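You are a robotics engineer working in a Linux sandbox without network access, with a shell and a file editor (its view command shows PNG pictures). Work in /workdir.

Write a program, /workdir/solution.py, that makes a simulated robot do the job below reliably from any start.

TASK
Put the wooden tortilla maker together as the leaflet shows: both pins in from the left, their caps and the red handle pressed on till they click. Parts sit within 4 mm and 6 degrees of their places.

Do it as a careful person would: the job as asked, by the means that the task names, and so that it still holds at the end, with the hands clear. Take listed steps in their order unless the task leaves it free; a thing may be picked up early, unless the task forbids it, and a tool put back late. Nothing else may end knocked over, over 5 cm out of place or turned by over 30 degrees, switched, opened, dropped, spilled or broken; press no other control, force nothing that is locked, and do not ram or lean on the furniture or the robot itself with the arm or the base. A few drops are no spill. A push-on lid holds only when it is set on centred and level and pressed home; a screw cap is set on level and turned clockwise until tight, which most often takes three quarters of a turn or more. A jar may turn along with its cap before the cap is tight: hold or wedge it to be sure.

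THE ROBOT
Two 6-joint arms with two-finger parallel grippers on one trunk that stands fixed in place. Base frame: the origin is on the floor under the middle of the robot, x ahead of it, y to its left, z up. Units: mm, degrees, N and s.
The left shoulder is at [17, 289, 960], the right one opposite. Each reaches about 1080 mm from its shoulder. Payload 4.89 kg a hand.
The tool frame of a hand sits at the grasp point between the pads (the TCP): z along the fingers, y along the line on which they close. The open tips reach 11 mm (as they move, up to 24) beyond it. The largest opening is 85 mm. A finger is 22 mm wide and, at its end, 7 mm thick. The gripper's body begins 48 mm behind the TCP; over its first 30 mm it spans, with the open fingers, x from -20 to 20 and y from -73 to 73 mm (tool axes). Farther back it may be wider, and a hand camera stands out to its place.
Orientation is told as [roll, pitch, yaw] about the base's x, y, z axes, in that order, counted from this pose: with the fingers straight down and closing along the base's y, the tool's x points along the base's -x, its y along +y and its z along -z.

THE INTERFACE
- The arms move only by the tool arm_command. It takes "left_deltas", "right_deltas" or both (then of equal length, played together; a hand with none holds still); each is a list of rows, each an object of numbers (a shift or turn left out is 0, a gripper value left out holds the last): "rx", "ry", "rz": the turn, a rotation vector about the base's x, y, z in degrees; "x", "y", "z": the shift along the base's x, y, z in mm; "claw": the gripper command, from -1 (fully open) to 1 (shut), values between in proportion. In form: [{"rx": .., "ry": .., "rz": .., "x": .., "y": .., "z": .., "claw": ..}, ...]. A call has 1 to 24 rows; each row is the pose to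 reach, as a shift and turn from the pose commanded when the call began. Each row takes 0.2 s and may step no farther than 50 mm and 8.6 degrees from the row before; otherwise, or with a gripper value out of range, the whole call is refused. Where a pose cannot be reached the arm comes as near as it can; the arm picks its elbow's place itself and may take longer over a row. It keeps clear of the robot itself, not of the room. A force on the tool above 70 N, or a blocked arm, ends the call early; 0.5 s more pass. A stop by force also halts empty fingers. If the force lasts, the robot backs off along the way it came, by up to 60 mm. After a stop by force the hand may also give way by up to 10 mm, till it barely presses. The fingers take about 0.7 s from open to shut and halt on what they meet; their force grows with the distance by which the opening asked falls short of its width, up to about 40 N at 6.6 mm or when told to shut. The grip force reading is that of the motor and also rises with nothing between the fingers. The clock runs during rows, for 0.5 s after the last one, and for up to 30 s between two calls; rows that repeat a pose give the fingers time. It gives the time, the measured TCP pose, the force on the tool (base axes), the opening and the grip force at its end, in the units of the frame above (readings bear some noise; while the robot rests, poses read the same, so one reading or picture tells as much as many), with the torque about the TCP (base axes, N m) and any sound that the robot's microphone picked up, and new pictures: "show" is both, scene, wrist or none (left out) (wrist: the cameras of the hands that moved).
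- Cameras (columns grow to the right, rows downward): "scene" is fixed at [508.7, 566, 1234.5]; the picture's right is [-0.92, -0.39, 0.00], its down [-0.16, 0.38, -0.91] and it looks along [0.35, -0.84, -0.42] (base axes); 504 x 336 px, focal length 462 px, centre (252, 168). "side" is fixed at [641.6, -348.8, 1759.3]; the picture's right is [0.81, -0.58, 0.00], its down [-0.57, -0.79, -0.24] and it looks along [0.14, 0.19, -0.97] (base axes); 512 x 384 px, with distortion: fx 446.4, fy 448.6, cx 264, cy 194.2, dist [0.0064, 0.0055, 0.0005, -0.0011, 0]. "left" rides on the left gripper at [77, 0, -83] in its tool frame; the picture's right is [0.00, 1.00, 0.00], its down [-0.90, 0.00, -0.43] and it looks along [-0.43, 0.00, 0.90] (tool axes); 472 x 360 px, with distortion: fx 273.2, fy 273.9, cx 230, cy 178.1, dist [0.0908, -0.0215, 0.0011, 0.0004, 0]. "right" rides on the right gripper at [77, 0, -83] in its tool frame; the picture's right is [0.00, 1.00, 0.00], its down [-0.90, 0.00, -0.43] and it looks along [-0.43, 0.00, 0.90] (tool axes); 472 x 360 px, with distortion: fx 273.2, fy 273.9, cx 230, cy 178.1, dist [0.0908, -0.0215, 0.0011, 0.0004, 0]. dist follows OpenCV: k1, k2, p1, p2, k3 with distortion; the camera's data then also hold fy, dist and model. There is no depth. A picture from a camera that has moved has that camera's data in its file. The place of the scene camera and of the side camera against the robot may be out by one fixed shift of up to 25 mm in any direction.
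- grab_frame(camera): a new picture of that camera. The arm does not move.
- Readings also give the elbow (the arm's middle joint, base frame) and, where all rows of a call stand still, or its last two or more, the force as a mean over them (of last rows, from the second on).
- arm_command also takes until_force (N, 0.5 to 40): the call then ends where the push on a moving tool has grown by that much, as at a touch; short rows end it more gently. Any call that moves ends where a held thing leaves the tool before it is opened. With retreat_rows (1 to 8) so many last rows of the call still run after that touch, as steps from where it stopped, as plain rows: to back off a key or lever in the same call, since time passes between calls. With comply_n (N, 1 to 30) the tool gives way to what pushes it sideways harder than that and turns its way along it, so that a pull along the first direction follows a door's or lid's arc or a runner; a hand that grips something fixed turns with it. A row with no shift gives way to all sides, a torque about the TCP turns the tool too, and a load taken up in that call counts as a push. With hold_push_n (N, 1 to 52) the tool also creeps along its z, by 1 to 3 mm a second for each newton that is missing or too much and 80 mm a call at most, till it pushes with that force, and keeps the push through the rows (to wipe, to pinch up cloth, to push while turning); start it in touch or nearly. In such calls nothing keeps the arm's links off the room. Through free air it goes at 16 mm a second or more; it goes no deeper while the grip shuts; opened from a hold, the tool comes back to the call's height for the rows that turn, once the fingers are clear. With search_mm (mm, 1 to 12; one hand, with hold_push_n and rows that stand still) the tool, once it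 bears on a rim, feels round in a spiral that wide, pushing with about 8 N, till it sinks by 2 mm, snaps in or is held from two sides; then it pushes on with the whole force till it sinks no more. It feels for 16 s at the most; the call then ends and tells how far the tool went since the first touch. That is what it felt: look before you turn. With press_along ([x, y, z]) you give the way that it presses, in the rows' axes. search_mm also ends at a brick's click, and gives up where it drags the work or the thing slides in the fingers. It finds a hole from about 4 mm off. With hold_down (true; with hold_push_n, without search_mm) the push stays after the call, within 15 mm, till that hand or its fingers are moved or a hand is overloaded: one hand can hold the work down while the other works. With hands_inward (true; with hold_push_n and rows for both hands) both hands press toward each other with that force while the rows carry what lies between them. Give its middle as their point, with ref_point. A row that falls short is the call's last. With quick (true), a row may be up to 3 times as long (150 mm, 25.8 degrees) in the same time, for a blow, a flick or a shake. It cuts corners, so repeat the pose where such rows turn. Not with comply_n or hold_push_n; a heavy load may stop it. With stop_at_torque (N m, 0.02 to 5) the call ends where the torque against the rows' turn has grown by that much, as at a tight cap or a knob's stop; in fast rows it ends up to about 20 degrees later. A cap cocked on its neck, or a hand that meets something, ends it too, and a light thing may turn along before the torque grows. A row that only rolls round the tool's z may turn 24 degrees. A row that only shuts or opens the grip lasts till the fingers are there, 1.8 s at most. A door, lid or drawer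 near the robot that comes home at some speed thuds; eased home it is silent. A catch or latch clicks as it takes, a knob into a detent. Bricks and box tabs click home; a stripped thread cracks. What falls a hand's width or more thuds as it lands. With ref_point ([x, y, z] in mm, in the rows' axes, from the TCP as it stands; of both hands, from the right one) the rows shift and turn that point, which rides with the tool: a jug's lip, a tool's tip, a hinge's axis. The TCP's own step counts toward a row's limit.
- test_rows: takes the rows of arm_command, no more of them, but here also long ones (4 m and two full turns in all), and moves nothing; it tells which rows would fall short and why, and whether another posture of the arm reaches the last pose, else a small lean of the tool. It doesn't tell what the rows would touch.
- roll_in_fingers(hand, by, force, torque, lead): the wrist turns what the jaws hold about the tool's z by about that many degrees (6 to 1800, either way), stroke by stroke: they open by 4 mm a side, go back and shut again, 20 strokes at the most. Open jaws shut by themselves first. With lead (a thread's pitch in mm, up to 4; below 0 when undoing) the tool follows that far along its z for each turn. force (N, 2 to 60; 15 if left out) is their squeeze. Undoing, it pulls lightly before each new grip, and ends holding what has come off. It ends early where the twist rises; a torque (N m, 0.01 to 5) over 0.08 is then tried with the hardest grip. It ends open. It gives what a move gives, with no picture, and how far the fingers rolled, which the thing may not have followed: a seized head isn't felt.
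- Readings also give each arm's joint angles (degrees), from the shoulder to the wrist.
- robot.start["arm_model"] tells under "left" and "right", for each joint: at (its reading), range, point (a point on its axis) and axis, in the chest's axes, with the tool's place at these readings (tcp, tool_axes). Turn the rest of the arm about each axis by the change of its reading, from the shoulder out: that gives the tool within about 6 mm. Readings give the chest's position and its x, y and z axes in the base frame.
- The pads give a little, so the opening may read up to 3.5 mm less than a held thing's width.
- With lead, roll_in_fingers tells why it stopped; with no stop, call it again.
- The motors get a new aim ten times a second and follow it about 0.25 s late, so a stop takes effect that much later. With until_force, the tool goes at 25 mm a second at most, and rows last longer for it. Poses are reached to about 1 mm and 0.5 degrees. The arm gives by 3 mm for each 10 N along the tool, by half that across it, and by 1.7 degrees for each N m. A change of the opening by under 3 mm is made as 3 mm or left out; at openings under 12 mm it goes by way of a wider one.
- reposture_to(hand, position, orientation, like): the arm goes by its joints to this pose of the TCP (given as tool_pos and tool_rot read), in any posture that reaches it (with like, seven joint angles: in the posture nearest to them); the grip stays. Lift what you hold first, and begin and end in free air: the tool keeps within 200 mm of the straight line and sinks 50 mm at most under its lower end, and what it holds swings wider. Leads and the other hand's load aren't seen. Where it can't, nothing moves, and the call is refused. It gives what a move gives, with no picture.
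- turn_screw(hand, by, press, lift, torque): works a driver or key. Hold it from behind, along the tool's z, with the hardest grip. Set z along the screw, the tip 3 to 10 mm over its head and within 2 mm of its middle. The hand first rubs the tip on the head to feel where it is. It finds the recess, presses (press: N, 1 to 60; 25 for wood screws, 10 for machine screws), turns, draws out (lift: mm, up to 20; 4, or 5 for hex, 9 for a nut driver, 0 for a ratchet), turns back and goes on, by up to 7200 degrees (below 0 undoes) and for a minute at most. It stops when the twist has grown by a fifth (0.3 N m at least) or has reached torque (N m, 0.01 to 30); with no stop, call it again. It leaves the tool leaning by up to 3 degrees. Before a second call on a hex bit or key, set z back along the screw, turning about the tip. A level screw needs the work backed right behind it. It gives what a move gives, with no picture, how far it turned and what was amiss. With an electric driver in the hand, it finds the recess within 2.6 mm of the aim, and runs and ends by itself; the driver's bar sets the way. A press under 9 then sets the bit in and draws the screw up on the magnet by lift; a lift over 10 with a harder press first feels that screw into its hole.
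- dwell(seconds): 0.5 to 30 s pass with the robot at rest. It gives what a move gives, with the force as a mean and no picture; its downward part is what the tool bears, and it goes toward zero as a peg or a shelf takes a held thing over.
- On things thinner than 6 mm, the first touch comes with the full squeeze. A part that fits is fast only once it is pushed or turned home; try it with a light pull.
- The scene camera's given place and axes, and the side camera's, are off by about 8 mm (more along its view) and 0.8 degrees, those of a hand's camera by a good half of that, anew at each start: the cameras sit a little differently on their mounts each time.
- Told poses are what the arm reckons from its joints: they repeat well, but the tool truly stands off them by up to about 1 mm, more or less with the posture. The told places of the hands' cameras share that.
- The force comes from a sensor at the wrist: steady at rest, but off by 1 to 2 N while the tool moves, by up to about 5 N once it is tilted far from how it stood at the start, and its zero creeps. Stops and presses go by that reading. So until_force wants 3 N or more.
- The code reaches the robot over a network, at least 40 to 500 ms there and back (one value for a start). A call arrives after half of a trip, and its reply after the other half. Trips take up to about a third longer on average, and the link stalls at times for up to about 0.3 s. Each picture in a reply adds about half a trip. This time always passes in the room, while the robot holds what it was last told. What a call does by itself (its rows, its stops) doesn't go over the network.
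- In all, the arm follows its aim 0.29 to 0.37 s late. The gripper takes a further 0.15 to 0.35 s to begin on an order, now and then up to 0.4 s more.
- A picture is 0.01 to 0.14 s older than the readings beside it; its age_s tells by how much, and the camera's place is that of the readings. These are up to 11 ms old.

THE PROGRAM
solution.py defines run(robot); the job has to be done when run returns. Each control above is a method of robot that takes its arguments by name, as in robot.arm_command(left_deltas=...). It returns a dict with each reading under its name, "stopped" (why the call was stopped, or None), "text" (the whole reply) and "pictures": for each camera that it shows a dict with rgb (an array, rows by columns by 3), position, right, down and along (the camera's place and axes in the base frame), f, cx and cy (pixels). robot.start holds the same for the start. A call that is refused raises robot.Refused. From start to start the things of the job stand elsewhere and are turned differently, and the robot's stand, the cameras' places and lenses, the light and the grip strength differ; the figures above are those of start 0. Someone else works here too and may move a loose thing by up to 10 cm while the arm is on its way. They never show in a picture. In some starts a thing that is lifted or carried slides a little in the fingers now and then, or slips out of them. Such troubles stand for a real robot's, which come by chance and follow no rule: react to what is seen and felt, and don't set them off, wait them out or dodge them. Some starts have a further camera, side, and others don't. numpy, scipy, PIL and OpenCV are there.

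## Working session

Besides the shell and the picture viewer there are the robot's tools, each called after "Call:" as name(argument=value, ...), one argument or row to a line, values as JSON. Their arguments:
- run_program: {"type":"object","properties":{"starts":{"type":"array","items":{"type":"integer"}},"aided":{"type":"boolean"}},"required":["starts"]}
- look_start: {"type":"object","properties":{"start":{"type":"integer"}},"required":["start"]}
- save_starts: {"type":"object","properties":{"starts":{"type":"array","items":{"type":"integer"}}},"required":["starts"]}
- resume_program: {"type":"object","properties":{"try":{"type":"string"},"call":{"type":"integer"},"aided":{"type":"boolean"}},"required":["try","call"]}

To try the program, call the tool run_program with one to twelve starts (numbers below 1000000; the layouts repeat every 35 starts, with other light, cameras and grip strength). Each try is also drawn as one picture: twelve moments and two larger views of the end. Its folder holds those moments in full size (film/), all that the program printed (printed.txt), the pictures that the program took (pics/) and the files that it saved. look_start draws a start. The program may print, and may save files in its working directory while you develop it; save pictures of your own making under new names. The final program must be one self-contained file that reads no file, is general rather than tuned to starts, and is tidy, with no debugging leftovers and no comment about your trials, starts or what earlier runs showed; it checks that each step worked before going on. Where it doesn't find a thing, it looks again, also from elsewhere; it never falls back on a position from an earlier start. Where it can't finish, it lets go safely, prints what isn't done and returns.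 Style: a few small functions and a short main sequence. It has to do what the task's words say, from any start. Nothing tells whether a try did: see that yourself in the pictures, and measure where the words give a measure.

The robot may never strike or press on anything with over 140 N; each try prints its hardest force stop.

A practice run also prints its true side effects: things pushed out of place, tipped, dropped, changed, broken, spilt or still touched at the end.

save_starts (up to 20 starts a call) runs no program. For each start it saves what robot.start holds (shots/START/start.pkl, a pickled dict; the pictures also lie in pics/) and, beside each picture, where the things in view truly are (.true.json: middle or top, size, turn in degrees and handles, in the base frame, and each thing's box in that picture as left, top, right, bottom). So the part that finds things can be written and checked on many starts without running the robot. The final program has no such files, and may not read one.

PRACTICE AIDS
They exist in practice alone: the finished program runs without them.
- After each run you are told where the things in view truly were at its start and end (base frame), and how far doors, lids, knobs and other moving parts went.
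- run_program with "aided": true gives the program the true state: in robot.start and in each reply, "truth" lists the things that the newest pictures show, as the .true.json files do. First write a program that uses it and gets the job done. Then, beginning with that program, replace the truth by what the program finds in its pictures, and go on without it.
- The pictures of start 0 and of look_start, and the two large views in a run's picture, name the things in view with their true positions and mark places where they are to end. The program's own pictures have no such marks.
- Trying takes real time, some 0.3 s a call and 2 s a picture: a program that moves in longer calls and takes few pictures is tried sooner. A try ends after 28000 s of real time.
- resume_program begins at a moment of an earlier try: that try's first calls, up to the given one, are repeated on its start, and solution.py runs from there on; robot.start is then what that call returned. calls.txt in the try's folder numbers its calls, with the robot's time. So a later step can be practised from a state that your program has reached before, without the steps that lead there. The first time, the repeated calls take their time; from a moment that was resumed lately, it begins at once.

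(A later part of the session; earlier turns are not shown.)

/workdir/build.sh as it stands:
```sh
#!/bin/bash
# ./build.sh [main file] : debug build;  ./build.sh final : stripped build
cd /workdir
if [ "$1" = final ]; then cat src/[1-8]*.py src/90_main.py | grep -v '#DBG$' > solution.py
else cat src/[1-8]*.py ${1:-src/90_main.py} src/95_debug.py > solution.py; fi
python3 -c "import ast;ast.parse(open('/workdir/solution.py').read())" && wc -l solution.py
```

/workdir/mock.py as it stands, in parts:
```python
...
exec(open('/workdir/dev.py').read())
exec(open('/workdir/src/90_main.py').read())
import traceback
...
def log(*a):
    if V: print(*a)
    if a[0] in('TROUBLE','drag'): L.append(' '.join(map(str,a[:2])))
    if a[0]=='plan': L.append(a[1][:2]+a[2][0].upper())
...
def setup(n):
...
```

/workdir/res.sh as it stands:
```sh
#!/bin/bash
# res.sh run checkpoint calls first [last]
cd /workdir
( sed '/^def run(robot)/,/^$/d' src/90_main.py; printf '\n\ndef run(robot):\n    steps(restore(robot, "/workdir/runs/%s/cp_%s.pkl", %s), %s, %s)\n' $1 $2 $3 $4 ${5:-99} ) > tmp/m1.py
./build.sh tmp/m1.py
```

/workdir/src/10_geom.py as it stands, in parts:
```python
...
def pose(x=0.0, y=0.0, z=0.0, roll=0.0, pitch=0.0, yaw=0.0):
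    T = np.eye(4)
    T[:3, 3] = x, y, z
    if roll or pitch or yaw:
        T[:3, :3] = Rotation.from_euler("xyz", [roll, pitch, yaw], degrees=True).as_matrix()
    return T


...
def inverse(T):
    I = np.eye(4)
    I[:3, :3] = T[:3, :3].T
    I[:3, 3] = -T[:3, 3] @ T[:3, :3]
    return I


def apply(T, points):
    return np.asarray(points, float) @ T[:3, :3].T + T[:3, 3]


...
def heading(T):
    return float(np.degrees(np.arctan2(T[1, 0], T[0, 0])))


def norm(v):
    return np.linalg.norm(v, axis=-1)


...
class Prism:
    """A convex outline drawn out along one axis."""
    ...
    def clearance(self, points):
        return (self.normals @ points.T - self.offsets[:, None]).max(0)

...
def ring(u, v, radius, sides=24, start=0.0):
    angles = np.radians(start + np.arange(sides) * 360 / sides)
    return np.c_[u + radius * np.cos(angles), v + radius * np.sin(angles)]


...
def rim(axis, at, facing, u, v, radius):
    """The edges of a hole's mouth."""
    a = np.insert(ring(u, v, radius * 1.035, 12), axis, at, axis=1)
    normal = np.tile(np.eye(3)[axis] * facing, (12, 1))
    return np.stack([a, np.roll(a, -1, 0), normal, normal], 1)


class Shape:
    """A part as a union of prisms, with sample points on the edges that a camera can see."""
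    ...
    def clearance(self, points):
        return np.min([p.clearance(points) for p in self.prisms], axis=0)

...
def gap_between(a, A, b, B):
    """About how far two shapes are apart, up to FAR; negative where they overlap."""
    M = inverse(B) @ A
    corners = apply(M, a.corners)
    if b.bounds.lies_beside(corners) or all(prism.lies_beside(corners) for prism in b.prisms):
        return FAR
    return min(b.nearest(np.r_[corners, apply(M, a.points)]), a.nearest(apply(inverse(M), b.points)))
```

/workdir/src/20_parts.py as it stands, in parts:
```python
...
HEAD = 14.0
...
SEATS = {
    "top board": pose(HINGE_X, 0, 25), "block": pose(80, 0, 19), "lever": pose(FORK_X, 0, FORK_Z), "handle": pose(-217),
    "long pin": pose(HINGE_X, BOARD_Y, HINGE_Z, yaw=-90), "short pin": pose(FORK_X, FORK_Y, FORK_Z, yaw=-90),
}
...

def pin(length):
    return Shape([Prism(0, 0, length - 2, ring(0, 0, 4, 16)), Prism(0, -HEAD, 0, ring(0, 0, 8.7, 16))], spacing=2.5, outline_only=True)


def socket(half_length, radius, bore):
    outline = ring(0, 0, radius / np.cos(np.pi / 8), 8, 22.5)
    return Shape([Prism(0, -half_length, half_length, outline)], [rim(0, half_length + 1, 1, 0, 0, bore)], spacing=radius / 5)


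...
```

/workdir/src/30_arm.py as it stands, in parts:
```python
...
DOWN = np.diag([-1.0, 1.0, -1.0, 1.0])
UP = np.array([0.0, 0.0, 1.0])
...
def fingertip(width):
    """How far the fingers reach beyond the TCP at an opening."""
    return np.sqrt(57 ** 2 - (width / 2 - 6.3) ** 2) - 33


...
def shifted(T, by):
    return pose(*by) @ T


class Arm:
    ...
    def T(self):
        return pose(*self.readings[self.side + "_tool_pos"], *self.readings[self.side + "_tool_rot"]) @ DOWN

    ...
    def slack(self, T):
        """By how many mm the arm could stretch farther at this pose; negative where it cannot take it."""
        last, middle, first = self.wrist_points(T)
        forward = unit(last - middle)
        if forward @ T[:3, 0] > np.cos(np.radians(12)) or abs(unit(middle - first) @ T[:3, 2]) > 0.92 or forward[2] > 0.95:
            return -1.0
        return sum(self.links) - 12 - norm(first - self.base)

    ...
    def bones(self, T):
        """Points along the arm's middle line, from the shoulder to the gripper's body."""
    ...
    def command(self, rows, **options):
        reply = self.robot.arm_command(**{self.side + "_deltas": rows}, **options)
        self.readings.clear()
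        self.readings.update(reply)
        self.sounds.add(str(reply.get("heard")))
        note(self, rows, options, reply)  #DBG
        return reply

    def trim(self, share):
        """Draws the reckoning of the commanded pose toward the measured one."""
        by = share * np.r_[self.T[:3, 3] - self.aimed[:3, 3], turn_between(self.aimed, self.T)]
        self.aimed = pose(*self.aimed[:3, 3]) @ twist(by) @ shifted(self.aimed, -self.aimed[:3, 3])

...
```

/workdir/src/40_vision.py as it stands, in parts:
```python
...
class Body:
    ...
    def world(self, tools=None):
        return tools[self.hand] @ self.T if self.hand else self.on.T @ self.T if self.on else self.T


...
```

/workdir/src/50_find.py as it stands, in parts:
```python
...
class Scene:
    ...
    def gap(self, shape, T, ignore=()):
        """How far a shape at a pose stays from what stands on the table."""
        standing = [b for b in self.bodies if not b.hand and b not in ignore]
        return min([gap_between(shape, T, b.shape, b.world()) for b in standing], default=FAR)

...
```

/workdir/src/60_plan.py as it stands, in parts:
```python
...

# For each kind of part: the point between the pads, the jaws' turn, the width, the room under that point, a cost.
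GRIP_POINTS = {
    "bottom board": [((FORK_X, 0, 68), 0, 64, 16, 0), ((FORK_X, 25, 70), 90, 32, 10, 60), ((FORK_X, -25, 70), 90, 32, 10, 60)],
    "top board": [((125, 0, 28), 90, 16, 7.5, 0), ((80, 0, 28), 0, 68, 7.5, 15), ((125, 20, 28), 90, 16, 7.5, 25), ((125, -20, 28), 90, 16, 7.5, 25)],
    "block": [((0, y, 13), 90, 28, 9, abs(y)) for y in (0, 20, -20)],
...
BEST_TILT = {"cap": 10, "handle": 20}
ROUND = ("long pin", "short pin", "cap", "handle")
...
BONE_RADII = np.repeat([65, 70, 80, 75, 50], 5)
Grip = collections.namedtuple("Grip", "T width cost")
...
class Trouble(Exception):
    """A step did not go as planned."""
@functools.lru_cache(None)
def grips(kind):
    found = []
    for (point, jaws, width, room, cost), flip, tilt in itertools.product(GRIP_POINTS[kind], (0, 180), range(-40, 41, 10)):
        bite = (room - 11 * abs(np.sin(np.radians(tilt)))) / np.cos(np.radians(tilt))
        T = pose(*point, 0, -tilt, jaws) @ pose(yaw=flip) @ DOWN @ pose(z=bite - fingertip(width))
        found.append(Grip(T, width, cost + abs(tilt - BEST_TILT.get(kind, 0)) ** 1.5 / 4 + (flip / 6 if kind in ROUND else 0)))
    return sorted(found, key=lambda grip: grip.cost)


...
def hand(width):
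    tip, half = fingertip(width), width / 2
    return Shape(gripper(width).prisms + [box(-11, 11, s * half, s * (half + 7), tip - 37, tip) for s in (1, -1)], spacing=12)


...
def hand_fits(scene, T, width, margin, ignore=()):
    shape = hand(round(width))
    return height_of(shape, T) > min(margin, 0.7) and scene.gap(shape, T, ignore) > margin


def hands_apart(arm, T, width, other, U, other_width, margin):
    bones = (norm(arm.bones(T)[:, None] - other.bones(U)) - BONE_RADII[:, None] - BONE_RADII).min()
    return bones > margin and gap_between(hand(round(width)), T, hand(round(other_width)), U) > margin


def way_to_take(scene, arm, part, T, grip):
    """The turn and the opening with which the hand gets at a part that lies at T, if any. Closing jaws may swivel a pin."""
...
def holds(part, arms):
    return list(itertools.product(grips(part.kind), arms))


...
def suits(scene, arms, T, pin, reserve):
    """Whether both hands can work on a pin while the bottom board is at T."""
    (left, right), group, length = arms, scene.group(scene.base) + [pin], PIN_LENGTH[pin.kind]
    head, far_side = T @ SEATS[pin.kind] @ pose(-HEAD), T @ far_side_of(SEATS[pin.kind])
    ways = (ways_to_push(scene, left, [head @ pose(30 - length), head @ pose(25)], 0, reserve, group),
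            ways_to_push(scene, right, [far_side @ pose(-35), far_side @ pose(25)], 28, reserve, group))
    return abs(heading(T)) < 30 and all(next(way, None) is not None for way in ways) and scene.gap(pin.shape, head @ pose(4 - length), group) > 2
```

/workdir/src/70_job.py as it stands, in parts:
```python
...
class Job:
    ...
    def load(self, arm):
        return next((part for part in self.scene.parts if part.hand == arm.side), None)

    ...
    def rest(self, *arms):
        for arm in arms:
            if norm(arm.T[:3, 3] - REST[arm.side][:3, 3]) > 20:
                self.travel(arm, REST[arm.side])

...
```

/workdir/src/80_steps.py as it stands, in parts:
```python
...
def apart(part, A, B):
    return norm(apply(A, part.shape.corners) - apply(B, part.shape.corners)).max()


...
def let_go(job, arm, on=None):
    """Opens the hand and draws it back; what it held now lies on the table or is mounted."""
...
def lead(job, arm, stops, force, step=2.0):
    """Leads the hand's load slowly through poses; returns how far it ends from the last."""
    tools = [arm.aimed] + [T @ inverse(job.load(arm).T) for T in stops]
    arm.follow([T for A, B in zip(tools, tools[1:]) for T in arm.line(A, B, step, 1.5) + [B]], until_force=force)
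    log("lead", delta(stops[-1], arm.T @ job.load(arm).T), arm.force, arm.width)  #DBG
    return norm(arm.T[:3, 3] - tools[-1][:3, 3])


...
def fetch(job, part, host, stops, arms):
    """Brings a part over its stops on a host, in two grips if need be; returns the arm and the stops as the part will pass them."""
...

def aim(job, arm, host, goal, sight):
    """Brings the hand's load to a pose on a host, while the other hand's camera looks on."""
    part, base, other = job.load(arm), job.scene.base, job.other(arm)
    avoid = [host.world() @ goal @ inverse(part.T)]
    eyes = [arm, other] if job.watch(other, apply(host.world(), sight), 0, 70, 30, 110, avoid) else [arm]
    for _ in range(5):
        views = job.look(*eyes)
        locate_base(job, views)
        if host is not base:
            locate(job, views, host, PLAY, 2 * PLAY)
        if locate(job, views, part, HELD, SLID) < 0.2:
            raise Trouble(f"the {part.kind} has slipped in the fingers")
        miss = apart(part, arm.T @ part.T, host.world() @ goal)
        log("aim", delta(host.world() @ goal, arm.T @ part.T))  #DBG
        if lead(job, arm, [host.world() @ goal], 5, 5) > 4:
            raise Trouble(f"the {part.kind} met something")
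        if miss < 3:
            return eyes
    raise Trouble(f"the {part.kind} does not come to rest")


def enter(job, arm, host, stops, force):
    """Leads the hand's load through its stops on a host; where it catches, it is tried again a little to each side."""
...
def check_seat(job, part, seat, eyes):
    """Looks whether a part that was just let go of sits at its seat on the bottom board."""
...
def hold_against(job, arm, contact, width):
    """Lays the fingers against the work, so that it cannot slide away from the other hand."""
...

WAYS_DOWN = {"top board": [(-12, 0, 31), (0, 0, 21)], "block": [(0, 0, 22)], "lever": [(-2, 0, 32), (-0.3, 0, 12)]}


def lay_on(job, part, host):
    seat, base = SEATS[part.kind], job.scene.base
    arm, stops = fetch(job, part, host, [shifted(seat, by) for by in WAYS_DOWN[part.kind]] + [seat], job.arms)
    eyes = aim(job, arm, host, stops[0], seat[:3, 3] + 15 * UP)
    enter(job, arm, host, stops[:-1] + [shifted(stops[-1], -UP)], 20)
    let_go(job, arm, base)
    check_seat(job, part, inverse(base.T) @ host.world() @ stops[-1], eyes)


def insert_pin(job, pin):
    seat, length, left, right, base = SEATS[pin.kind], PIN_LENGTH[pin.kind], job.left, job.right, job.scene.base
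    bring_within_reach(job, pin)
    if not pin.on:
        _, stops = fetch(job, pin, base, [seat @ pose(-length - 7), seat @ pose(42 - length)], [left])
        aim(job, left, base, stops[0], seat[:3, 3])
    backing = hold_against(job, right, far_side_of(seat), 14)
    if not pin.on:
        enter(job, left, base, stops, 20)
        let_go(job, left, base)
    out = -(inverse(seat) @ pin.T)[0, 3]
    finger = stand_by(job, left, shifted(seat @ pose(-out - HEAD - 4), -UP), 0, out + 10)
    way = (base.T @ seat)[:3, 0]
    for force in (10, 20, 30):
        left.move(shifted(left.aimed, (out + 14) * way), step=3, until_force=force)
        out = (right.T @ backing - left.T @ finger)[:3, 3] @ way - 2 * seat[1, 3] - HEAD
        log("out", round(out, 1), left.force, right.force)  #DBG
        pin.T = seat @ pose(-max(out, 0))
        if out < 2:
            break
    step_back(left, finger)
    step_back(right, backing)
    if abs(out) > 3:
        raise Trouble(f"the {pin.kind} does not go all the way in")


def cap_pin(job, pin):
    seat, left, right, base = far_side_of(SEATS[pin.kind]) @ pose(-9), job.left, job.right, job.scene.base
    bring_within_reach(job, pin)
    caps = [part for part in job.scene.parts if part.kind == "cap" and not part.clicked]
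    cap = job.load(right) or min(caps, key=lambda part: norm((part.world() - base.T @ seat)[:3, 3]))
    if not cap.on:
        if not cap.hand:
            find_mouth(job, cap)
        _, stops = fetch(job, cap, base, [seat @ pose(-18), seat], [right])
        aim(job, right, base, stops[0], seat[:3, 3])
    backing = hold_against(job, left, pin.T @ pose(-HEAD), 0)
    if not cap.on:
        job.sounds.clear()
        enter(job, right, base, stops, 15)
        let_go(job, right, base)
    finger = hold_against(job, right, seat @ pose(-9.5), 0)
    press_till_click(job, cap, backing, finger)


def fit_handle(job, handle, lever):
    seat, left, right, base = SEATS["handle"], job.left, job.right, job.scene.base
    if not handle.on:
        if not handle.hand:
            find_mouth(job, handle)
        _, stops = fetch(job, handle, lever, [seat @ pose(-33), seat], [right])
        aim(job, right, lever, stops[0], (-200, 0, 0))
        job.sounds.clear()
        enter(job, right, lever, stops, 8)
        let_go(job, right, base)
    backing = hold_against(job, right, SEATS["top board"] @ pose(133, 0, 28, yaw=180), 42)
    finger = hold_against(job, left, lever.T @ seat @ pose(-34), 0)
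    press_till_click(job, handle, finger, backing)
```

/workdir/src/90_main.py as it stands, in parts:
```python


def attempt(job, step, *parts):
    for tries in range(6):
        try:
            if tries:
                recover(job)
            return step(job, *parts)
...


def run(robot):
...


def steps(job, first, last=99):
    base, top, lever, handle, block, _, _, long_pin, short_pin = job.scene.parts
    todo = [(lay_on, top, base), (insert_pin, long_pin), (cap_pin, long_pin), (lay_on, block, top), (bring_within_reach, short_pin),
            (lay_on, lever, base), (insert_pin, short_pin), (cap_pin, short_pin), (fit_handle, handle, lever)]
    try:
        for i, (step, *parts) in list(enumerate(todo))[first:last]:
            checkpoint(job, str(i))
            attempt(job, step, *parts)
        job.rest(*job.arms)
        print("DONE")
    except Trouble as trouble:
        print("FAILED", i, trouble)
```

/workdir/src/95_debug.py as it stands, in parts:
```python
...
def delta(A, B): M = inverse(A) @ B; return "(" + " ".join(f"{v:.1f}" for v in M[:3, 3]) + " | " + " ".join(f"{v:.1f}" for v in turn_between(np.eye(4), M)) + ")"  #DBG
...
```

View /workdir/tmp/a.png

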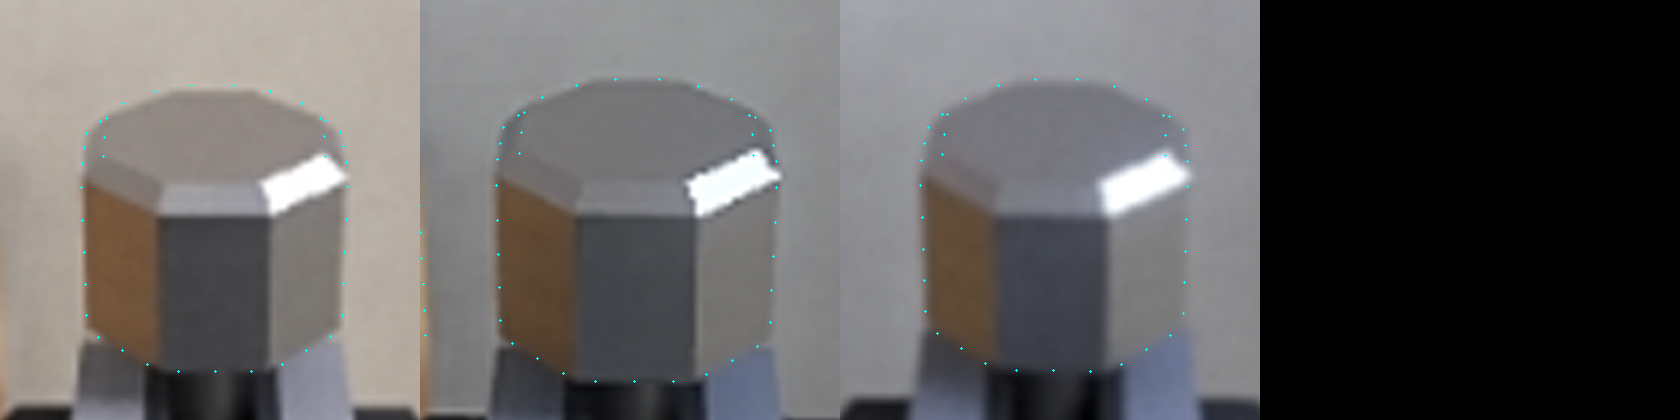

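```bash
cd /workdir && cat > tmp/ed.py <<'EOF'
import sys
def sub(f, a, b, n=1):
    p='/workdir/src/'+f; s=open(p).read()
    assert s.count(a)>=1 and (n==0 or s.count(a)==n), (f, a, s.count(a))
    open(p,'w').write(s.replace(a,b))
EOF
python3 - <<'EOF'
exec(open('/workdir/tmp/ed.py').read())
sub('20_parts.py','''def pin(length):
    return Shape([Prism(0, 0, length - 2, ring(0, 0, 4, 16)), Prism(0, -HEAD, 0, ring(0, 0, 8.7, 16))], spacing=2.5, outline_only=True)


def socket(half_length, radius, bore):
    outline = ring(0, 0, radius / np.cos(np.pi / 8), 8, 22.5)
    return Shape([Prism(0, -half_length, half_length, outline)], [rim(0, half_length + 1, 1, 0, 0, bore)], spacing=radius / 5)
''','''def octagon(radius):
    return ring(0, 0, radius / np.cos(np.pi / 8), 8, 22.5)


def pin(length):
    prisms = [Prism(0, 0, length - 2, ring(0, 0, 4, 16)), Prism(0, 1.5 - HEAD, 0, octagon(9)), Prism(0, -HEAD, 1.5 - HEAD, octagon(7.5))]
    return Shape(prisms, spacing=2.5, outline_only=True)


def socket(half_length, radius, bore):
    return Shape([Prism(0, -half_length, half_length, octagon(radius))], [rim(0, half_length + 1, 1, 0, 0, bore)], spacing=radius / 5)
''')
sub('60_plan.py','''    bones = (norm(arm.bones(T)[:, None] - other.bones(U)) - BONE_RADII[:, None] - BONE_RADII).min()
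    return bones > margin and gap_between(hand(round(width)), T, hand(round(other_width)), U) > margin
''','''    a, b, hand_a, hand_b = arm.bones(T), other.bones(U), hand(round(width)), hand(round(other_width))
    gaps = [norm(a[:, None] - b) - BONE_RADII[:, None] - BONE_RADII]
    gaps += [shape.clearance(apply(inverse(V), bones[:20])) - 65 for shape, V, bones in ((hand_a, T, b), (hand_b, U, a))]
    return min(gap.min() for gap in gaps) > margin and gap_between(hand_a, T, hand_b, U) > margin
''')
sub('60_plan.py','''        found.append(Grip(T, width, cost + abs(tilt - BEST_TILT.get(kind, 0)) ** 1.5 / 4 + (flip / 6 if kind in ROUND else 0)))
''','''        if abs(tilt) <= 20 or (kind, jaws) != ("top board", 0):
            found.append(Grip(T, width, cost + abs(tilt - BEST_TILT.get(kind, 0)) ** 1.5 / 4 + (flip / 6 if kind in ROUND else 0)))
''')
sub('60_plan.py','head @ pose(4 - length), group) > 2','head @ pose(-8 - length), group) > 2')
sub('80_steps.py','seat @ pose(-length - 7), seat','seat @ pose(-length - 20), seat')
sub('80_steps.py','''WAYS_DOWN = {"top board": [(-12, 0, 31), (0, 0, 21)], "block": [(0, 0, 22)], "lever": [(-2, 0, 32), (-0.3, 0, 12)]}


def lay_on(job, part, host):
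    seat, base = SEATS[part.kind], job.scene.base
    arm, stops = fetch(job, part, host, [shifted(seat, by) for by in WAYS_DOWN[part.kind]] + [seat], job.arms)
    eyes = aim(job, arm, host, stops[0], seat[:3, 3] + 15 * UP)
    enter(job, arm, host, stops[:-1] + [shifted(stops[-1], -UP)], 20)
    let_go(job, arm, base)
    check_seat(job, part, inverse(base.T) @ host.world() @ stops[-1], eyes)
''','''def corner_first(corner, rim_height, back):
    """The way down into a tight slot: one corner dips in and finds its wall, then the other follows."""
    tipped = pose(*corner, roll=-190 / corner[1]) @ inverse(pose(*corner))
    above, below = rim_height + 4, rim_height - 3
    return [pose(back, 0, above + 2), pose(0, 3, above) @ tipped, pose(0, 3, below) @ tipped, pose(0, -2, below) @ tipped,
            pose(0, -2.3, below), pose(0, -1.5, below - 3), pose(0, 0, below - 6), pose(z=-1)]


WAYS_DOWN = {"top board": corner_first((0, -30, 0), 24.9, -12), "lever": corner_first((0, -12, -11.6), 27.6, -2)}


def lay_in(job, part):
    seat, base = SEATS[part.kind], job.scene.base
    arm, stops = fetch(job, part, base, [seat @ T for T in WAYS_DOWN[part.kind]], job.arms)
    eyes = aim(job, arm, base, stops, seat[:3, 3] + 15 * UP)
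    if lead(job, arm, [base.T @ T for T in stops], 15) > 4.5:
        raise Trouble(f"the {part.kind} does not go into its place")
    let_go(job, arm, base)
    check_seat(job, part, seat, eyes)


def set_block(job, block, top):
    seat, base = SEATS["block"], job.scene.base
    arm, stops = fetch(job, block, top, [shifted(seat, 22 * UP), seat], job.arms)
    eyes = aim(job, arm, top, stops, seat[:3, 3] + 15 * UP)
    goal = top.world() @ stops[-1]
    if lead(job, arm, [goal], 6) > 2.5:
        arm.command([{"x": 0.0}] * 2, hold_push_n=10, search_mm=4, press_along=[0, 0, -1])
        arm.trim(1)
        log("search", delta(goal, arm.T @ block.T), arm.force)  #DBG
    if apart(block, goal, arm.T @ block.T) > 6:
        raise Trouble("the block does not go onto its dowels")
    let_go(job, arm, base)
    check_seat(job, block, top.T @ stops[-1], eyes)
''')
sub('80_steps.py','''def aim(job, arm, host, goal, sight):
    """Brings the hand's load to a pose on a host, while the other hand's camera looks on."""
    part, base, other = job.load(arm), job.scene.base, job.other(arm)
    avoid = [host.world() @ goal @ inverse(part.T)]
''','''def aim(job, arm, host, stops, sight):
    """Brings the hand's load to the first of its stops on a host, while the other hand's camera looks on."""
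    part, base, other, goal = job.load(arm), job.scene.base, job.other(arm), stops[0]
    avoid = [host.world() @ T @ inverse(part.T) for T in stops]
''')
sub('80_steps.py','aim(job, left, base, stops[0],','aim(job, left, base, stops,')
sub('80_steps.py','aim(job, right, base, stops[0],','aim(job, right, base, stops,')
sub('80_steps.py','aim(job, right, lever, stops[0],','aim(job, right, lever, stops,')
sub('90_main.py','(lay_on, top, base)','(lay_in, top)')
sub('90_main.py','(lay_on, lever, base)','(lay_in, lever)')
sub('90_main.py','(lay_on, block, top)','(set_block, block, top)')
EOF
cat mock.py mk.sh; ./build.sh; time bash mk.sh
```

```text
# kinematic dry run of the whole program on the true layouts: mock.py [-v] layouts...
exec(open('/workdir/dev.py').read())
exec(open('/workdir/src/90_main.py').read())
import traceback
V='-v' in sys.argv; L=[]
STATE={'calls':0}
def log(*a):
    if V: print(*a)
    if a[0] in('TROUBLE','drag'): L.append(' '.join(map(str,a[:2])))
    if a[0]=='plan': L.append(a[1][:2]+a[2][0].upper())
def snap(*a):pass
def checkpoint(*a):pass
def note(*a):pass
class R:
    Refused=KeyError
    def __init__(s,n):
        s.start=pickle.load(open(f'shots/{n}/start.pkl','rb'));s.r={k:v for k,v in s.start.items() if k!='pictures'};s.t=0
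    def arm_command(s,**o):
        job=STATE['job'];s.r['stopped']=None;s.r['heard']='snap' if 'left_deltas' in o and 'right_deltas' in o and 'show' not in o else None
        for a in job.arms:
            rows=o.get(a.side+'_deltas')
            if not rows: continue
            s.t+=len(rows)*.2+.9;prev=np.zeros(6);T0=a.T
            for w in rows:
                v=np.array([w.get(k,0) for k in('x','y','z','rx','ry','rz')])
                assert norm(v[:3]-prev[:3])<50 and norm(turn_between(twist(prev),twist(v)))<8.6,'step';prev=v
                T=pose(*(T0[:3,3]+v[:3]))@twist(np.r_[0,0,0,v[3:]])@shifted(T0,-T0[:3,3])
                if a.slack(T)<-12 or a.slack(T)==-1: L.append(f'REACH{a.slack(T):.0f}:'+'/'.join(f.name for f in traceback.extract_stack()[-6:-3]))
            if o.get('until_force')==3: T=shifted(T0,v[:3]*6/14);s.r['stopped']='uf'
            if o.get('until_force')==10 and rows[-1] is w and len(rows)<=24:
                f=sys._getframe(4).f_locals;d=(job.right.T@f['backing']-T@f['finger'])[:3,3]@f['way']-2*f['seat'][1,3]-HEAD
                if d<0: T=shifted(T,d*f['way']);s.r['stopped']='uf'
            s.r[a.side+'_tool_pos']=list(T[:3,3]);s.r[a.side+'_tool_rot']=list(Rotation.from_matrix((T@DOWN)[:3,:3]).as_euler('xyz',degrees=True))
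            if 'claw' in w:
                f=sys._getframe(3);s.r[a.side+'_gripper_width']=f.f_locals['plan'].grip.width if w['claw']==1 and f.f_code.co_name=='grasp' else (1-w['claw'])*42.5
        return dict(s.r)
Job.look=lambda s,*a:[]
def survey_(s): s.overview()
Job.survey=survey_
_v=Job.vantage
def vant(s,arm,*a,**k):
    T=_v(s,arm,*a,**k)
    if T is None: L.append('NOVIEW')
    return T
Job.vantage=vant
settle=locate=match=lambda *a,**k:1
locate_base=lambda *a:None
seek_base=lambda *a:0
def things(n):
    out={}
    for f in glob.glob(f'shots/{n}/pics/*.true.json'):
        for t in json.load(open(f))['things']: out[t['name'],tuple(t['centre'])]=t
    return list(out.values())
def setup(n):
    job=STATE['job']=Job(R(n));S=job.scene;th=things(n);B=true_bodies(th)
    for p in S.parts:
        b=next(b for b in B if b.kind==p.kind);B.remove(b);p.T=lying(p.kind,*b.T[:2,3],heading(b.T))
    S.edge=600 if min(p.T[0,3] for p in S.parts)<680 else 650
    for t in th:
        if 'tape' in t['name']: a,b,_=np.array(t['size'])/2+5;S.fixtures.append(Body('clutter',pose(*t['centre'][:2],740,yaw=t['yaw']),shape=Shape([box(-a,a,-b,b,0,65)],spacing=10)))
        if 'leaflet' in t['name']: S.fixtures.append(Body('leaflet',pose(*t['centre'][:2],740,yaw=t['yaw']+90)@pose(-100),shape=Shape([Prism(1,-245,245,[(-10,0),(130,290),(300,290),(300,0)])],spacing=15)))
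    kinds=[b.kind for b in S.fixtures];P=np.concatenate([apply(p.T,p.shape.corners) for p in S.parts])
    if 'clutter' not in kinds: S.fixtures.append(Body('clutter',pose(z=740),shape=Shape([box(S.edge+50,1100,max(100,P[:,1].max()+30),300,0,65)],spacing=10)))
    if 'leaflet' not in kinds: S.fixtures.append(Body('leaflet',pose(P[P[:,1]>-420,0].max()+30,-170,740),shape=Shape([Prism(1,-245,245,[(-10,0),(130,290),(300,290),(300,0)])],spacing=15)))
    return job
if __name__=='__main__':
  for n in [int(a) for a in sys.argv[1:] if a!='-v']:
    job=setup(n);L.clear();t0=time.time()
    import signal
    def boom(*a): raise TimeoutError('/'.join(f.name for f in traceback.extract_stack()[3:8]))
    signal.signal(signal.SIGALRM,boom);signal.alarm(40)
    try: steps(job,0)
    except TimeoutError as e: L.append(f'TIMEOUT {e}')
    signal.alarm(0)
    print(n,len(job.scene.fixtures),f'{time.time()-t0:.0f}s {job.robot.t:.0f}',*[k for k,_ in itertools.groupby(L)],flush=True)
cd /workdir; (timeout 560 python3 mock.py $(seq 0 2 34) > tmp/o1.txt 2>&1 & timeout 560 python3 mock.py $(seq 1 2 34) > tmp/o2.txt 2>&1; wait); cat tmp/o1.txt tmp/o2.txt | grep -v DONE | sed 's/, /,/g' | cut -c1-230
1634 solution.py
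0 2 6s 556 toR loL caR blR drag (830,-140,0) boR leR shR shL caR haR
FAILED 0 there is no way to take the top board to its place
2 2 3s 147 TROUBLE there is no way to take the top board to its place
4 2 6s 559 toR loL caR blR drag (830,-140,0) boR leR shR shL caR haR
FAILED 0 there is no way to take the top board to its place
6 2 4s 147 TROUBLE there is no way to take the top board to its place
8 2 5s 557 toR loL caR blR drag (800,-200,0) boR leR shR shL caR haR
10 2 7s 580 toL toR loL caR blR drag (800,-200,0) boR leR shR shL caR haR
FAILED 0 there is no way to take the top board to its place
12 2 3s 147 TROUBLE there is no way to take the top board to its place
14 2 6s 559 toR loL caR blR drag (830,-140,0) boR leR shR shL caR haR
FAILED 0 there is no way to take the top board to its place
16 2 3s 148 TROUBLE there is no way to take the top board to its place
18 2 6s 588 toL toR loL caR blR drag (830,-140,0) boR leR shR shL caR NOVIEW haR
20 2 7s 603 toR loL caR blR leR shR shL caR haR TROUBLE the right hand cannot get at the work
22 2 5s 549 toR loL caR blR drag (800,-200,0) boR leR shR shL caR haR
24 2 5s 574 toR loL caR blR leR shR shL caR haR TROUBLE the right hand cannot get at the work
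26 2 7s 601 toR NOVIEW drag (870,-200,0) boR loL caR blR drag (830,-140,0) boR leR shR shL caR haR
FAILED 0 there is no way to take the top board to its place
28 2 3s 147 TROUBLE there is no way to take the top board to its place
FAILED 0 there is no way to take the top board to its place
30 2 2s 148 TROUBLE there is no way to take the top board to its place
32 2 7s 581 toR NOVIEW drag (910,-260,0) boR loL caR blR drag (830,-140,0) boR leR shR shL caR NOVIEW haR
34 2 6s 607 toL toR drag (900,-200,0) boR loL caR blR drag (840,-140,0) boR leR shR shL caR haR
1 2 7s 580 toR loL caR blR drag (830,-140,0) boR leR shR shL caR haR
3 2 7s 586 toR loL caR blR drag (850,-120,0) boR leR shR shL caR haR
5 2 6s 556 toR loL caR blR drag (780,-220,0) boR leR shR shL caR haR
7 2 7s 572 toR loL caR blR NOVIEW drag (830,-140,0) boR leR shR shL caR haR
9 2 7s 558 toR loL caR blR drag (830,-140,0) boR leR shR shL caR haR
11 2 5s 551 toR loL caR blR drag (780,-220,0) boR leR shR shL caR haR
13 2 5s 555 toR loL caR blR drag (830,-140,0) boR leR shR shL caR haR
15 2 8s 629 toL toR NOVIEW drag (910,-220,0) boR loL caR blR drag (830,-140,0) boR leR shR shL caR haR
17 2 6s 555 toR loL caR blR drag (850,-120,0) boR leR shR shL caR haR
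19 2 5s 564 toR loL caR blR drag (780,-220,0) boR leR shR shL caR haR
21 2 5s 550 toR loL caR blR drag (800,-200,0) boR leR shR shL caR haR
23 2 5s 563 toR loL caR blR drag (800,-200,0) boR leR shR shL caR haR
25 2 6s 558 toR loL caR blR drag (830,-140,0) boR leR shR shL caR haR
27 2 5s 566 toR loL caR blR drag (830,-140,0) boR leR shR shL caR haR
29 2 6s 547 toR loL caR blR drag (830,-140,0) boR leR shR shL caR NOVIEW haR
31 2 6s 569 toR loL caR blR drag (830,-140,0) boR leR shR shL caR haR
33 2 7s 583 toR loL caR blR drag (850,-120,0) boR leR shR shL caR haR
real	1m44.967s
user	3m13.322s
sys	0m0.279s
```

```bash
cd /workdir && cat > tmp/t1.py <<'EOF'
import sys; sys.argv=sys.argv[:1]; __name__='x'
exec(open('/workdir/mock.py').read())
for n in (2,6,12,16,28,30,26):
    job=setup(n);S=job.scene;base,top=S.parts[:2]
    way=[base.T@SEATS['top board']@T for T in WAYS_DOWN['top board']];way=[shifted(way[0],40*UP)]+way
    print(n,base.T[:2,3],heading(base.T),top.T[:2,3],heading(top.T))
    rows=[]
    for g,a in holds(top,job.arms):
        sl=[a.slack(T@g.T) for T in way]
        fit_=[int(hand_fits(S,T@g.T,min(85,g.width+10),1,[top])) for T in way]
        if min(sl)>-5: rows.append((a.side,delta(pose(),g.T@DOWN),np.round([sl[0],min(sl)]),''.join(map(str,fit_)),way_to_take(S,a,top,top.T,g) is not None))
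    for r in rows[:5]: print('   ',*r)
    print('   ',len(rows), sum('0' not in r[3] for r in rows))
EOF
python3 tmp/t1.py
```

```text
2 [ 931. -197.] -7.0 [1066.49    0.44] -179.0
    right (125.0 -3.2 46.0 | 7.9 -7.9 89.8) [3. 1.] 111111111 False
    right (125.0 -3.2 46.0 | 7.9 7.9 -89.8) [3. 1.] 111111111 False
    right (80.0 0.0 37.3 | 0.0 0.0 0.0) [30. 28.] 111111111 False
    right (80.0 0.0 37.3 | 0.0 0.0 180.0) [30. -1.] 111111111 False
    right (125.0 -6.8 46.8 | 15.7 -15.7 89.0) [18. 15.] 111111111 False
    29 29
6 [ 893. -232.] 8.0 [882.11 -16.05] 7.0
    right (125.0 0.0 44.5 | 0.0 0.0 90.0) [31. 28.] 111111111 False
    right (125.0 0.0 44.5 | -0.0 -0.0 -90.0) [31. 28.] 111111111 False
    right (125.0 3.2 46.0 | -7.9 7.9 89.8) [27. 24.] 111111111 False
    right (125.0 -3.2 46.0 | 7.9 -7.9 89.8) [34. 30.] 111111111 False
    right (125.0 3.2 46.0 | -7.9 -7.9 -89.8) [27. 24.] 111111111 False
    63 63
12 [ 913. -228.] 9.0 [906.7  -16.75] 4.0
    right (125.0 0.0 44.5 | 0.0 0.0 90.0) [11.  7.] 111111111 False
    right (125.0 0.0 44.5 | -0.0 -0.0 -90.0) [11.  7.] 111111111 False
    right (125.0 3.2 46.0 | -7.9 7.9 89.8) [8. 4.] 111111111 False
    right (125.0 -3.2 46.0 | 7.9 -7.9 89.8) [13.  8.] 111111111 False
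    right (125.0 3.2 46.0 | -7.9 -7.9 -89.8) [8. 4.] 111111111 False
    51 51
16 [ 914. -249.] 9.999999999999996 [901.95 -36.38] -6.000000000000002
    right (125.0 0.0 44.5 | 0.0 0.0 90.0) [14. 10.] 111111111 False
    right (125.0 0.0 44.5 | -0.0 -0.0 -90.0) [14. 10.] 111111111 False
    right (125.0 3.2 46.0 | -7.9 7.9 89.8) [13.  9.] 111111111 False
    right (125.0 -3.2 46.0 | 7.9 -7.9 89.8) [14.  8.] 111111111 False
    right (125.0 3.2 46.0 | -7.9 -7.9 -89.8) [13.  9.] 111111111 False
    57 57
28 [ 945. -219.] -10.999999999999996 [874.81 -13.19] 5.0
    right (80.0 0.0 37.3 | 0.0 0.0 0.0) [21. 19.] 111111111 False
    right (80.0 0.0 37.3 | 0.0 0.0 180.0) [21. 19.] 111111111 False
    right (125.0 -6.8 46.8 | 15.7 -15.7 89.0) [14. 11.] 111111111 False
    right (125.0 -6.8 46.8 | 15.7 15.7 -89.0) [14. 11.] 111111111 False
    right (78.1 0.0 39.0 | 0.0 -10.0 0.0) [63. 60.] 111111111 False
    26 26
30 [ 938. -272.] 17.0 [893.52 -22.09] -9.0
    right (80.0 0.0 37.3 | 0.0 0.0 0.0) [41. 31.] 111111111 False
    right (80.0 0.0 37.3 | 0.0 0.0 180.0) [41. 31.] 111111111 False
    right (125.0 6.8 46.8 | -15.7 15.7 89.0) [ 6. -3.] 111111111 False
    right (125.0 6.8 46.8 | -15.7 -15.7 -89.0) [ 6. -3.] 111111111 False
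    right (78.1 0.0 39.0 | 0.0 -10.0 0.0) [86. 77.] 111111111 False
    24 24
26 [ 939. -235.] 180.0 [923.32  83.39] -93.00000000000003
    right (125.0 0.0 44.5 | 0.0 0.0 90.0) [13. 13.] 111111111 False
    right (125.0 0.0 44.5 | -0.0 -0.0 -90.0) [13. 13.] 111111111 False
    right (125.0 3.2 46.0 | -7.9 7.9 89.8) [21. 21.] 111111111 False
    right (125.0 -3.2 46.0 | 7.9 -7.9 89.8) [2. 2.] 111111111 True
    right (125.0 3.2 46.0 | -7.9 -7.9 -89.8) [21. 21.] 111111111 False
    45 45
```

```bash
cd /workdir; cat > tmp/t1.py <<'EOF'
import sys; sys.argv=sys.argv[:1]; __name__='x'
exec(open('/workdir/mock.py').read())
for n in (2,6,12,16,28,30):
    job=setup(n);S=job.scene;base,top=S.parts[:2]
    print(n,base.T[:2,3],top.T[:2,3],round(heading(top.T)),[(b.kind,b.T[:2,3]) for b in S.fixtures])
    rows=[]
    for g,a in holds(top,job.arms):
        tool=top.T@g.T;sl=min(a.slack(tool),a.slack(shifted(tool,30*UP)))
        gp=min((round(gap_between(hand(min(85,g.width+8)),tool@pose(z=-k),b.shape,b.world()),1),b.kind) for b in S.bodies if b is not top for k in (0,20,65))
        rows.append((round(sl),a.side,delta(pose(),g.T@DOWN),gp))
    for r in sorted(rows)[::-1][:4]: print('   ',*r)
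EOF
python3 tmp/t1.py
```

```text
2 [ 931. -197.] [1066.49    0.44] -179 [('clutter', array([0., 0.])), ('leaflet', array([1108.91, -170.  ]))]
    6 left (125.0 -35.1 45.9 | 31.3 31.3 -86.0) (np.float64(-2.2), 'clutter')
    6 left (125.0 -35.1 45.9 | 31.3 -31.3 86.0) (np.float64(-32.2), 'clutter')
    0 right (125.0 35.1 45.9 | -31.3 31.3 86.0) (22.0, 'block')
    0 right (125.0 35.1 45.9 | -31.3 -31.3 -86.0) (np.float64(7.2), 'bottom board')
6 [ 893. -232.] [882.11 -16.05] 7 [('clutter', array([866., 214.])), ('leaflet', array([1096.43, -170.  ]))]
    -1 right (84.4 0.0 40.1 | 31.3 0.0 177.3) (np.float64(21.0), 'leaflet')
    -1 right (81.9 0.0 39.0 | 15.7 0.0 179.3) (22.0, 'block')
    -1 right (80.0 0.0 37.3 | 0.0 0.0 180.0) (22.0, 'block')
    -1 right (78.1 0.0 39.0 | -15.7 -0.0 179.3) (22.0, 'block')
12 [ 913. -228.] [906.7  -16.75] 4 [('clutter', array([0., 0.])), ('leaflet', array([1117.78, -170.  ]))]
    -1 right (84.4 0.0 40.1 | 31.3 0.0 177.3) (np.float64(18.0), 'leaflet')
    -1 right (81.9 0.0 39.0 | 15.7 0.0 179.3) (22.0, 'block')
    -24 right (75.6 0.0 40.1 | 0.0 -20.0 0.0) (22.0, 'block')
    -24 right (75.6 0.0 40.1 | -31.3 -0.0 177.3) (22.0, 'block')
16 [ 914. -249.] [901.95 -36.38] -6 [('clutter', array([866., 164.])), ('leaflet', array([1115.25, -170.  ]))]
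    -1 left (84.4 0.0 40.1 | 31.3 0.0 177.3) (np.float64(20.0), 'leaflet')
    -11 right (75.6 0.0 40.1 | 0.0 -20.0 0.0) (22.0, 'block')
    -11 right (75.6 0.0 40.1 | -31.3 -0.0 177.3) (22.0, 'block')
    -43 left (75.6 0.0 40.1 | 0.0 -20.0 0.0) (22.0, 'block')
28 [ 945. -219.] [874.81 -13.19] 5 [('clutter', array([916., 214.])), ('leaflet', array([1100.35, -170.  ]))]
    4 right (75.6 0.0 40.1 | 0.0 -20.0 0.0) (22.0, 'block')
    4 right (75.6 0.0 40.1 | -31.3 -0.0 177.3) (22.0, 'block')
    -1 right (84.4 0.0 40.1 | 31.3 0.0 177.3) (22.0, 'block')
    -1 right (81.9 0.0 39.0 | 15.7 0.0 179.3) (22.0, 'block')
30 [ 938. -272.] [893.52 -22.09] -9 [('clutter', array([0., 0.])), ('leaflet', array([1109.71, -170.  ]))]
    -1 left (84.4 0.0 40.1 | 31.3 0.0 177.3) (22.0, 'block')
    -1 left (81.9 0.0 39.0 | 15.7 0.0 179.3) (22.0, 'block')
    -1 left (80.0 0.0 37.3 | 0.0 0.0 180.0) (22.0, 'block')
    -1 left (78.1 0.0 39.0 | -15.7 -0.0 179.3) (22.0, 'block')
```

```bash
cd /workdir && python3 - <<'EOF'
exec(open('/workdir/tmp/ed.py').read())
sub('60_plan.py','''        bite = (room - 11 * abs(np.sin(np.radians(tilt)))) / np.cos(np.radians(tilt))
        T = pose(*point, 0, -tilt, jaws) @ pose(yaw=flip) @ DOWN @ pose(z=bite - fingertip(width))
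        if abs(tilt) <= 20 or (kind, jaws) != ("top board", 0):
            found.append(''','''        sine = np.sin(np.radians(tilt))
        bite = (room - 11 * abs(sine)) / np.cos(np.radians(tilt))
        T = pose(12 * sine * (point == DOWELS)) @ pose(*point, 0, -tilt, jaws) @ pose(yaw=flip) @ DOWN @ pose(z=bite - fingertip(width))
        found.append(''')
sub('60_plan.py','((80, 0, 28), 0, 68','(DOWELS, 0, 68')
sub('60_plan.py','''# For each kind of part: the point''','''DOWELS = (80, 0, 28)

# For each kind of part: the point''')
sub('60_plan.py','''def grips(kind):
''','''def grips(kind):
    """The hand's poses on a part, the best first. Leaning pads take the short dowels with their lowest corner."""
''')
sub('80_steps.py','''        let_go(job, right, base)
    backing = hold_against(job, right, SEATS["top board"]''','''        let_go(job, right, base)
    job.rest(left)
    backing = hold_against(job, right, SEATS["top board"]''')
EOF
./build.sh; time bash mk.sh | grep -E "FAIL|TROUBLE|NOVIEW|REACH|TIMEOUT|Error"; ./res.sh 021_start36 0 18 0 6
```

```text
1638 solution.py
18 2 6s 593 toL toR loL caR blR drag (830,-140,0) boR leR shR shL caR NOVIEW haR
26 2 6s 605 toR NOVIEW drag (870,-200,0) boR loL caR blR drag (830,-140,0) boR leR shR shL caR haR
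32 2 6s 585 toR NOVIEW drag (910,-260,0) boR loL caR blR drag (830,-140,0) boR leR shR shL caR NOVIEW haR
7 2 7s 576 toR loL caR blR NOVIEW drag (830,-140,0) boR leR shR shL caR haR
15 2 8s 633 toL toR NOVIEW drag (910,-220,0) boR loL caR blR drag (830,-140,0) boR leR shR shL caR haR
29 2 6s 551 toR loL caR blR drag (830,-140,0) boR leR shR shL caR NOVIEW haR
1637 solution.py
real	1m49.325s
user	3m27.248s
sys	0m0.250s
```

Call:
resume_program(
  try="021_start36",
  call=18,
  aided=true,
)

```text
start 36: the program ran to its end; ended at 616 s after 234 calls; force stops 0; side effects: none; picture: runs/024_start36/film.png
truly, at the start (base frame, mm): bottom board middle [935.0, -229.0, 788.0], turned -86.0 degrees; top board middle [936.0, 0.0, 757.0], turned -173.0 degrees; pressure block middle [751.0, -32.0, 751.0], turned -12.0 degrees; wooden lever middle [908.0, -352.0, 752.0], turned -92.0 degrees; long pin middle [718.0, -200.0, 747.0], turned 103.0 degrees; short pin middle [937.0, -473.0, 747.0], turned 122.0 degrees; pin cap middle [689.0, -322.0, 749.0], turned -175.0 degrees; pin cap middle [854.0, -477.0, 749.0], turned -163.0 degrees; lever handle middle [747.0, -418.0, 754.0], turned -174.0 degrees; red tape gun middle [866.0, 214.0, 769.0], turned 10.0 degrees
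truly, at the end (base frame, mm): bottom board middle [831.0, -142.0, 788.0], turned -89.0 degrees; top board middle [814.0, -143.0, 782.0], turned -88.0 degrees; pressure block middle [811.0, -143.0, 795.0], turned -88.0 degrees; wooden lever middle [826.0, -143.0, 819.0], turned -88.0 degrees; long pin middle [731.0, -144.0, 777.0], turned -177.0 degrees; short pin middle [937.0, -473.0, 747.0], turned 122.0 degrees; pin cap middle [689.0, -322.0, 749.0], turned -175.0 degrees; pin cap middle [734.0, -234.0, 777.0], turned 1.0 degrees; lever handle middle [747.0, -418.0, 754.0], turned -174.0 degrees; brown carton right bottom flap middle [746.0, 405.0, 744.0], turned to -0.0 degrees (shut 90.0, open 0.0); brown carton back bottom flap middle [742.0, 443.0, 751.0], turned to 0.0 degrees (shut 90.0, open 0.0); brown carton right wall middle [832.0, 405.0, 744.0], turned to 2.0 degrees (shut 90.0, open 0.0); brown carton back wall middle [832.0, 443.0, 751.0], turned to 178.0 degrees (shut 90.0, open 0.0)
truly, parts that move: brown carton right bottom flap turns from 90 (shut) to 0 (open) degrees: -0 at the start, -0 to -0 on the way, -0 at the end; brown carton back bottom flap turns from 90 (shut) to 0 (open) degrees: 0 at the start, 0 to 0 on the way, 0 at the end; brown carton right wall turns from 90 (shut) to 0 (open) degrees: 2 at the start, 2 to 2 on the way, 2 at the end; brown carton back wall turns from 90 (shut) to 0 (open) degrees: 178 at the start, 178 to 178 on the way, 178 at the end; brown carton right top flap turns from 90 (shut) to 0 (open) degrees: -0 at the start, -0 to -0 on the way, -0 at the end; brown carton back top flap turns from 90 (shut) to 0 (open) degrees: 0 at the start, 0 to 0 on the way, 0 at the end
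[122] the top board does not sit right 50
[218] the top board does not sit right 89
DONE
```

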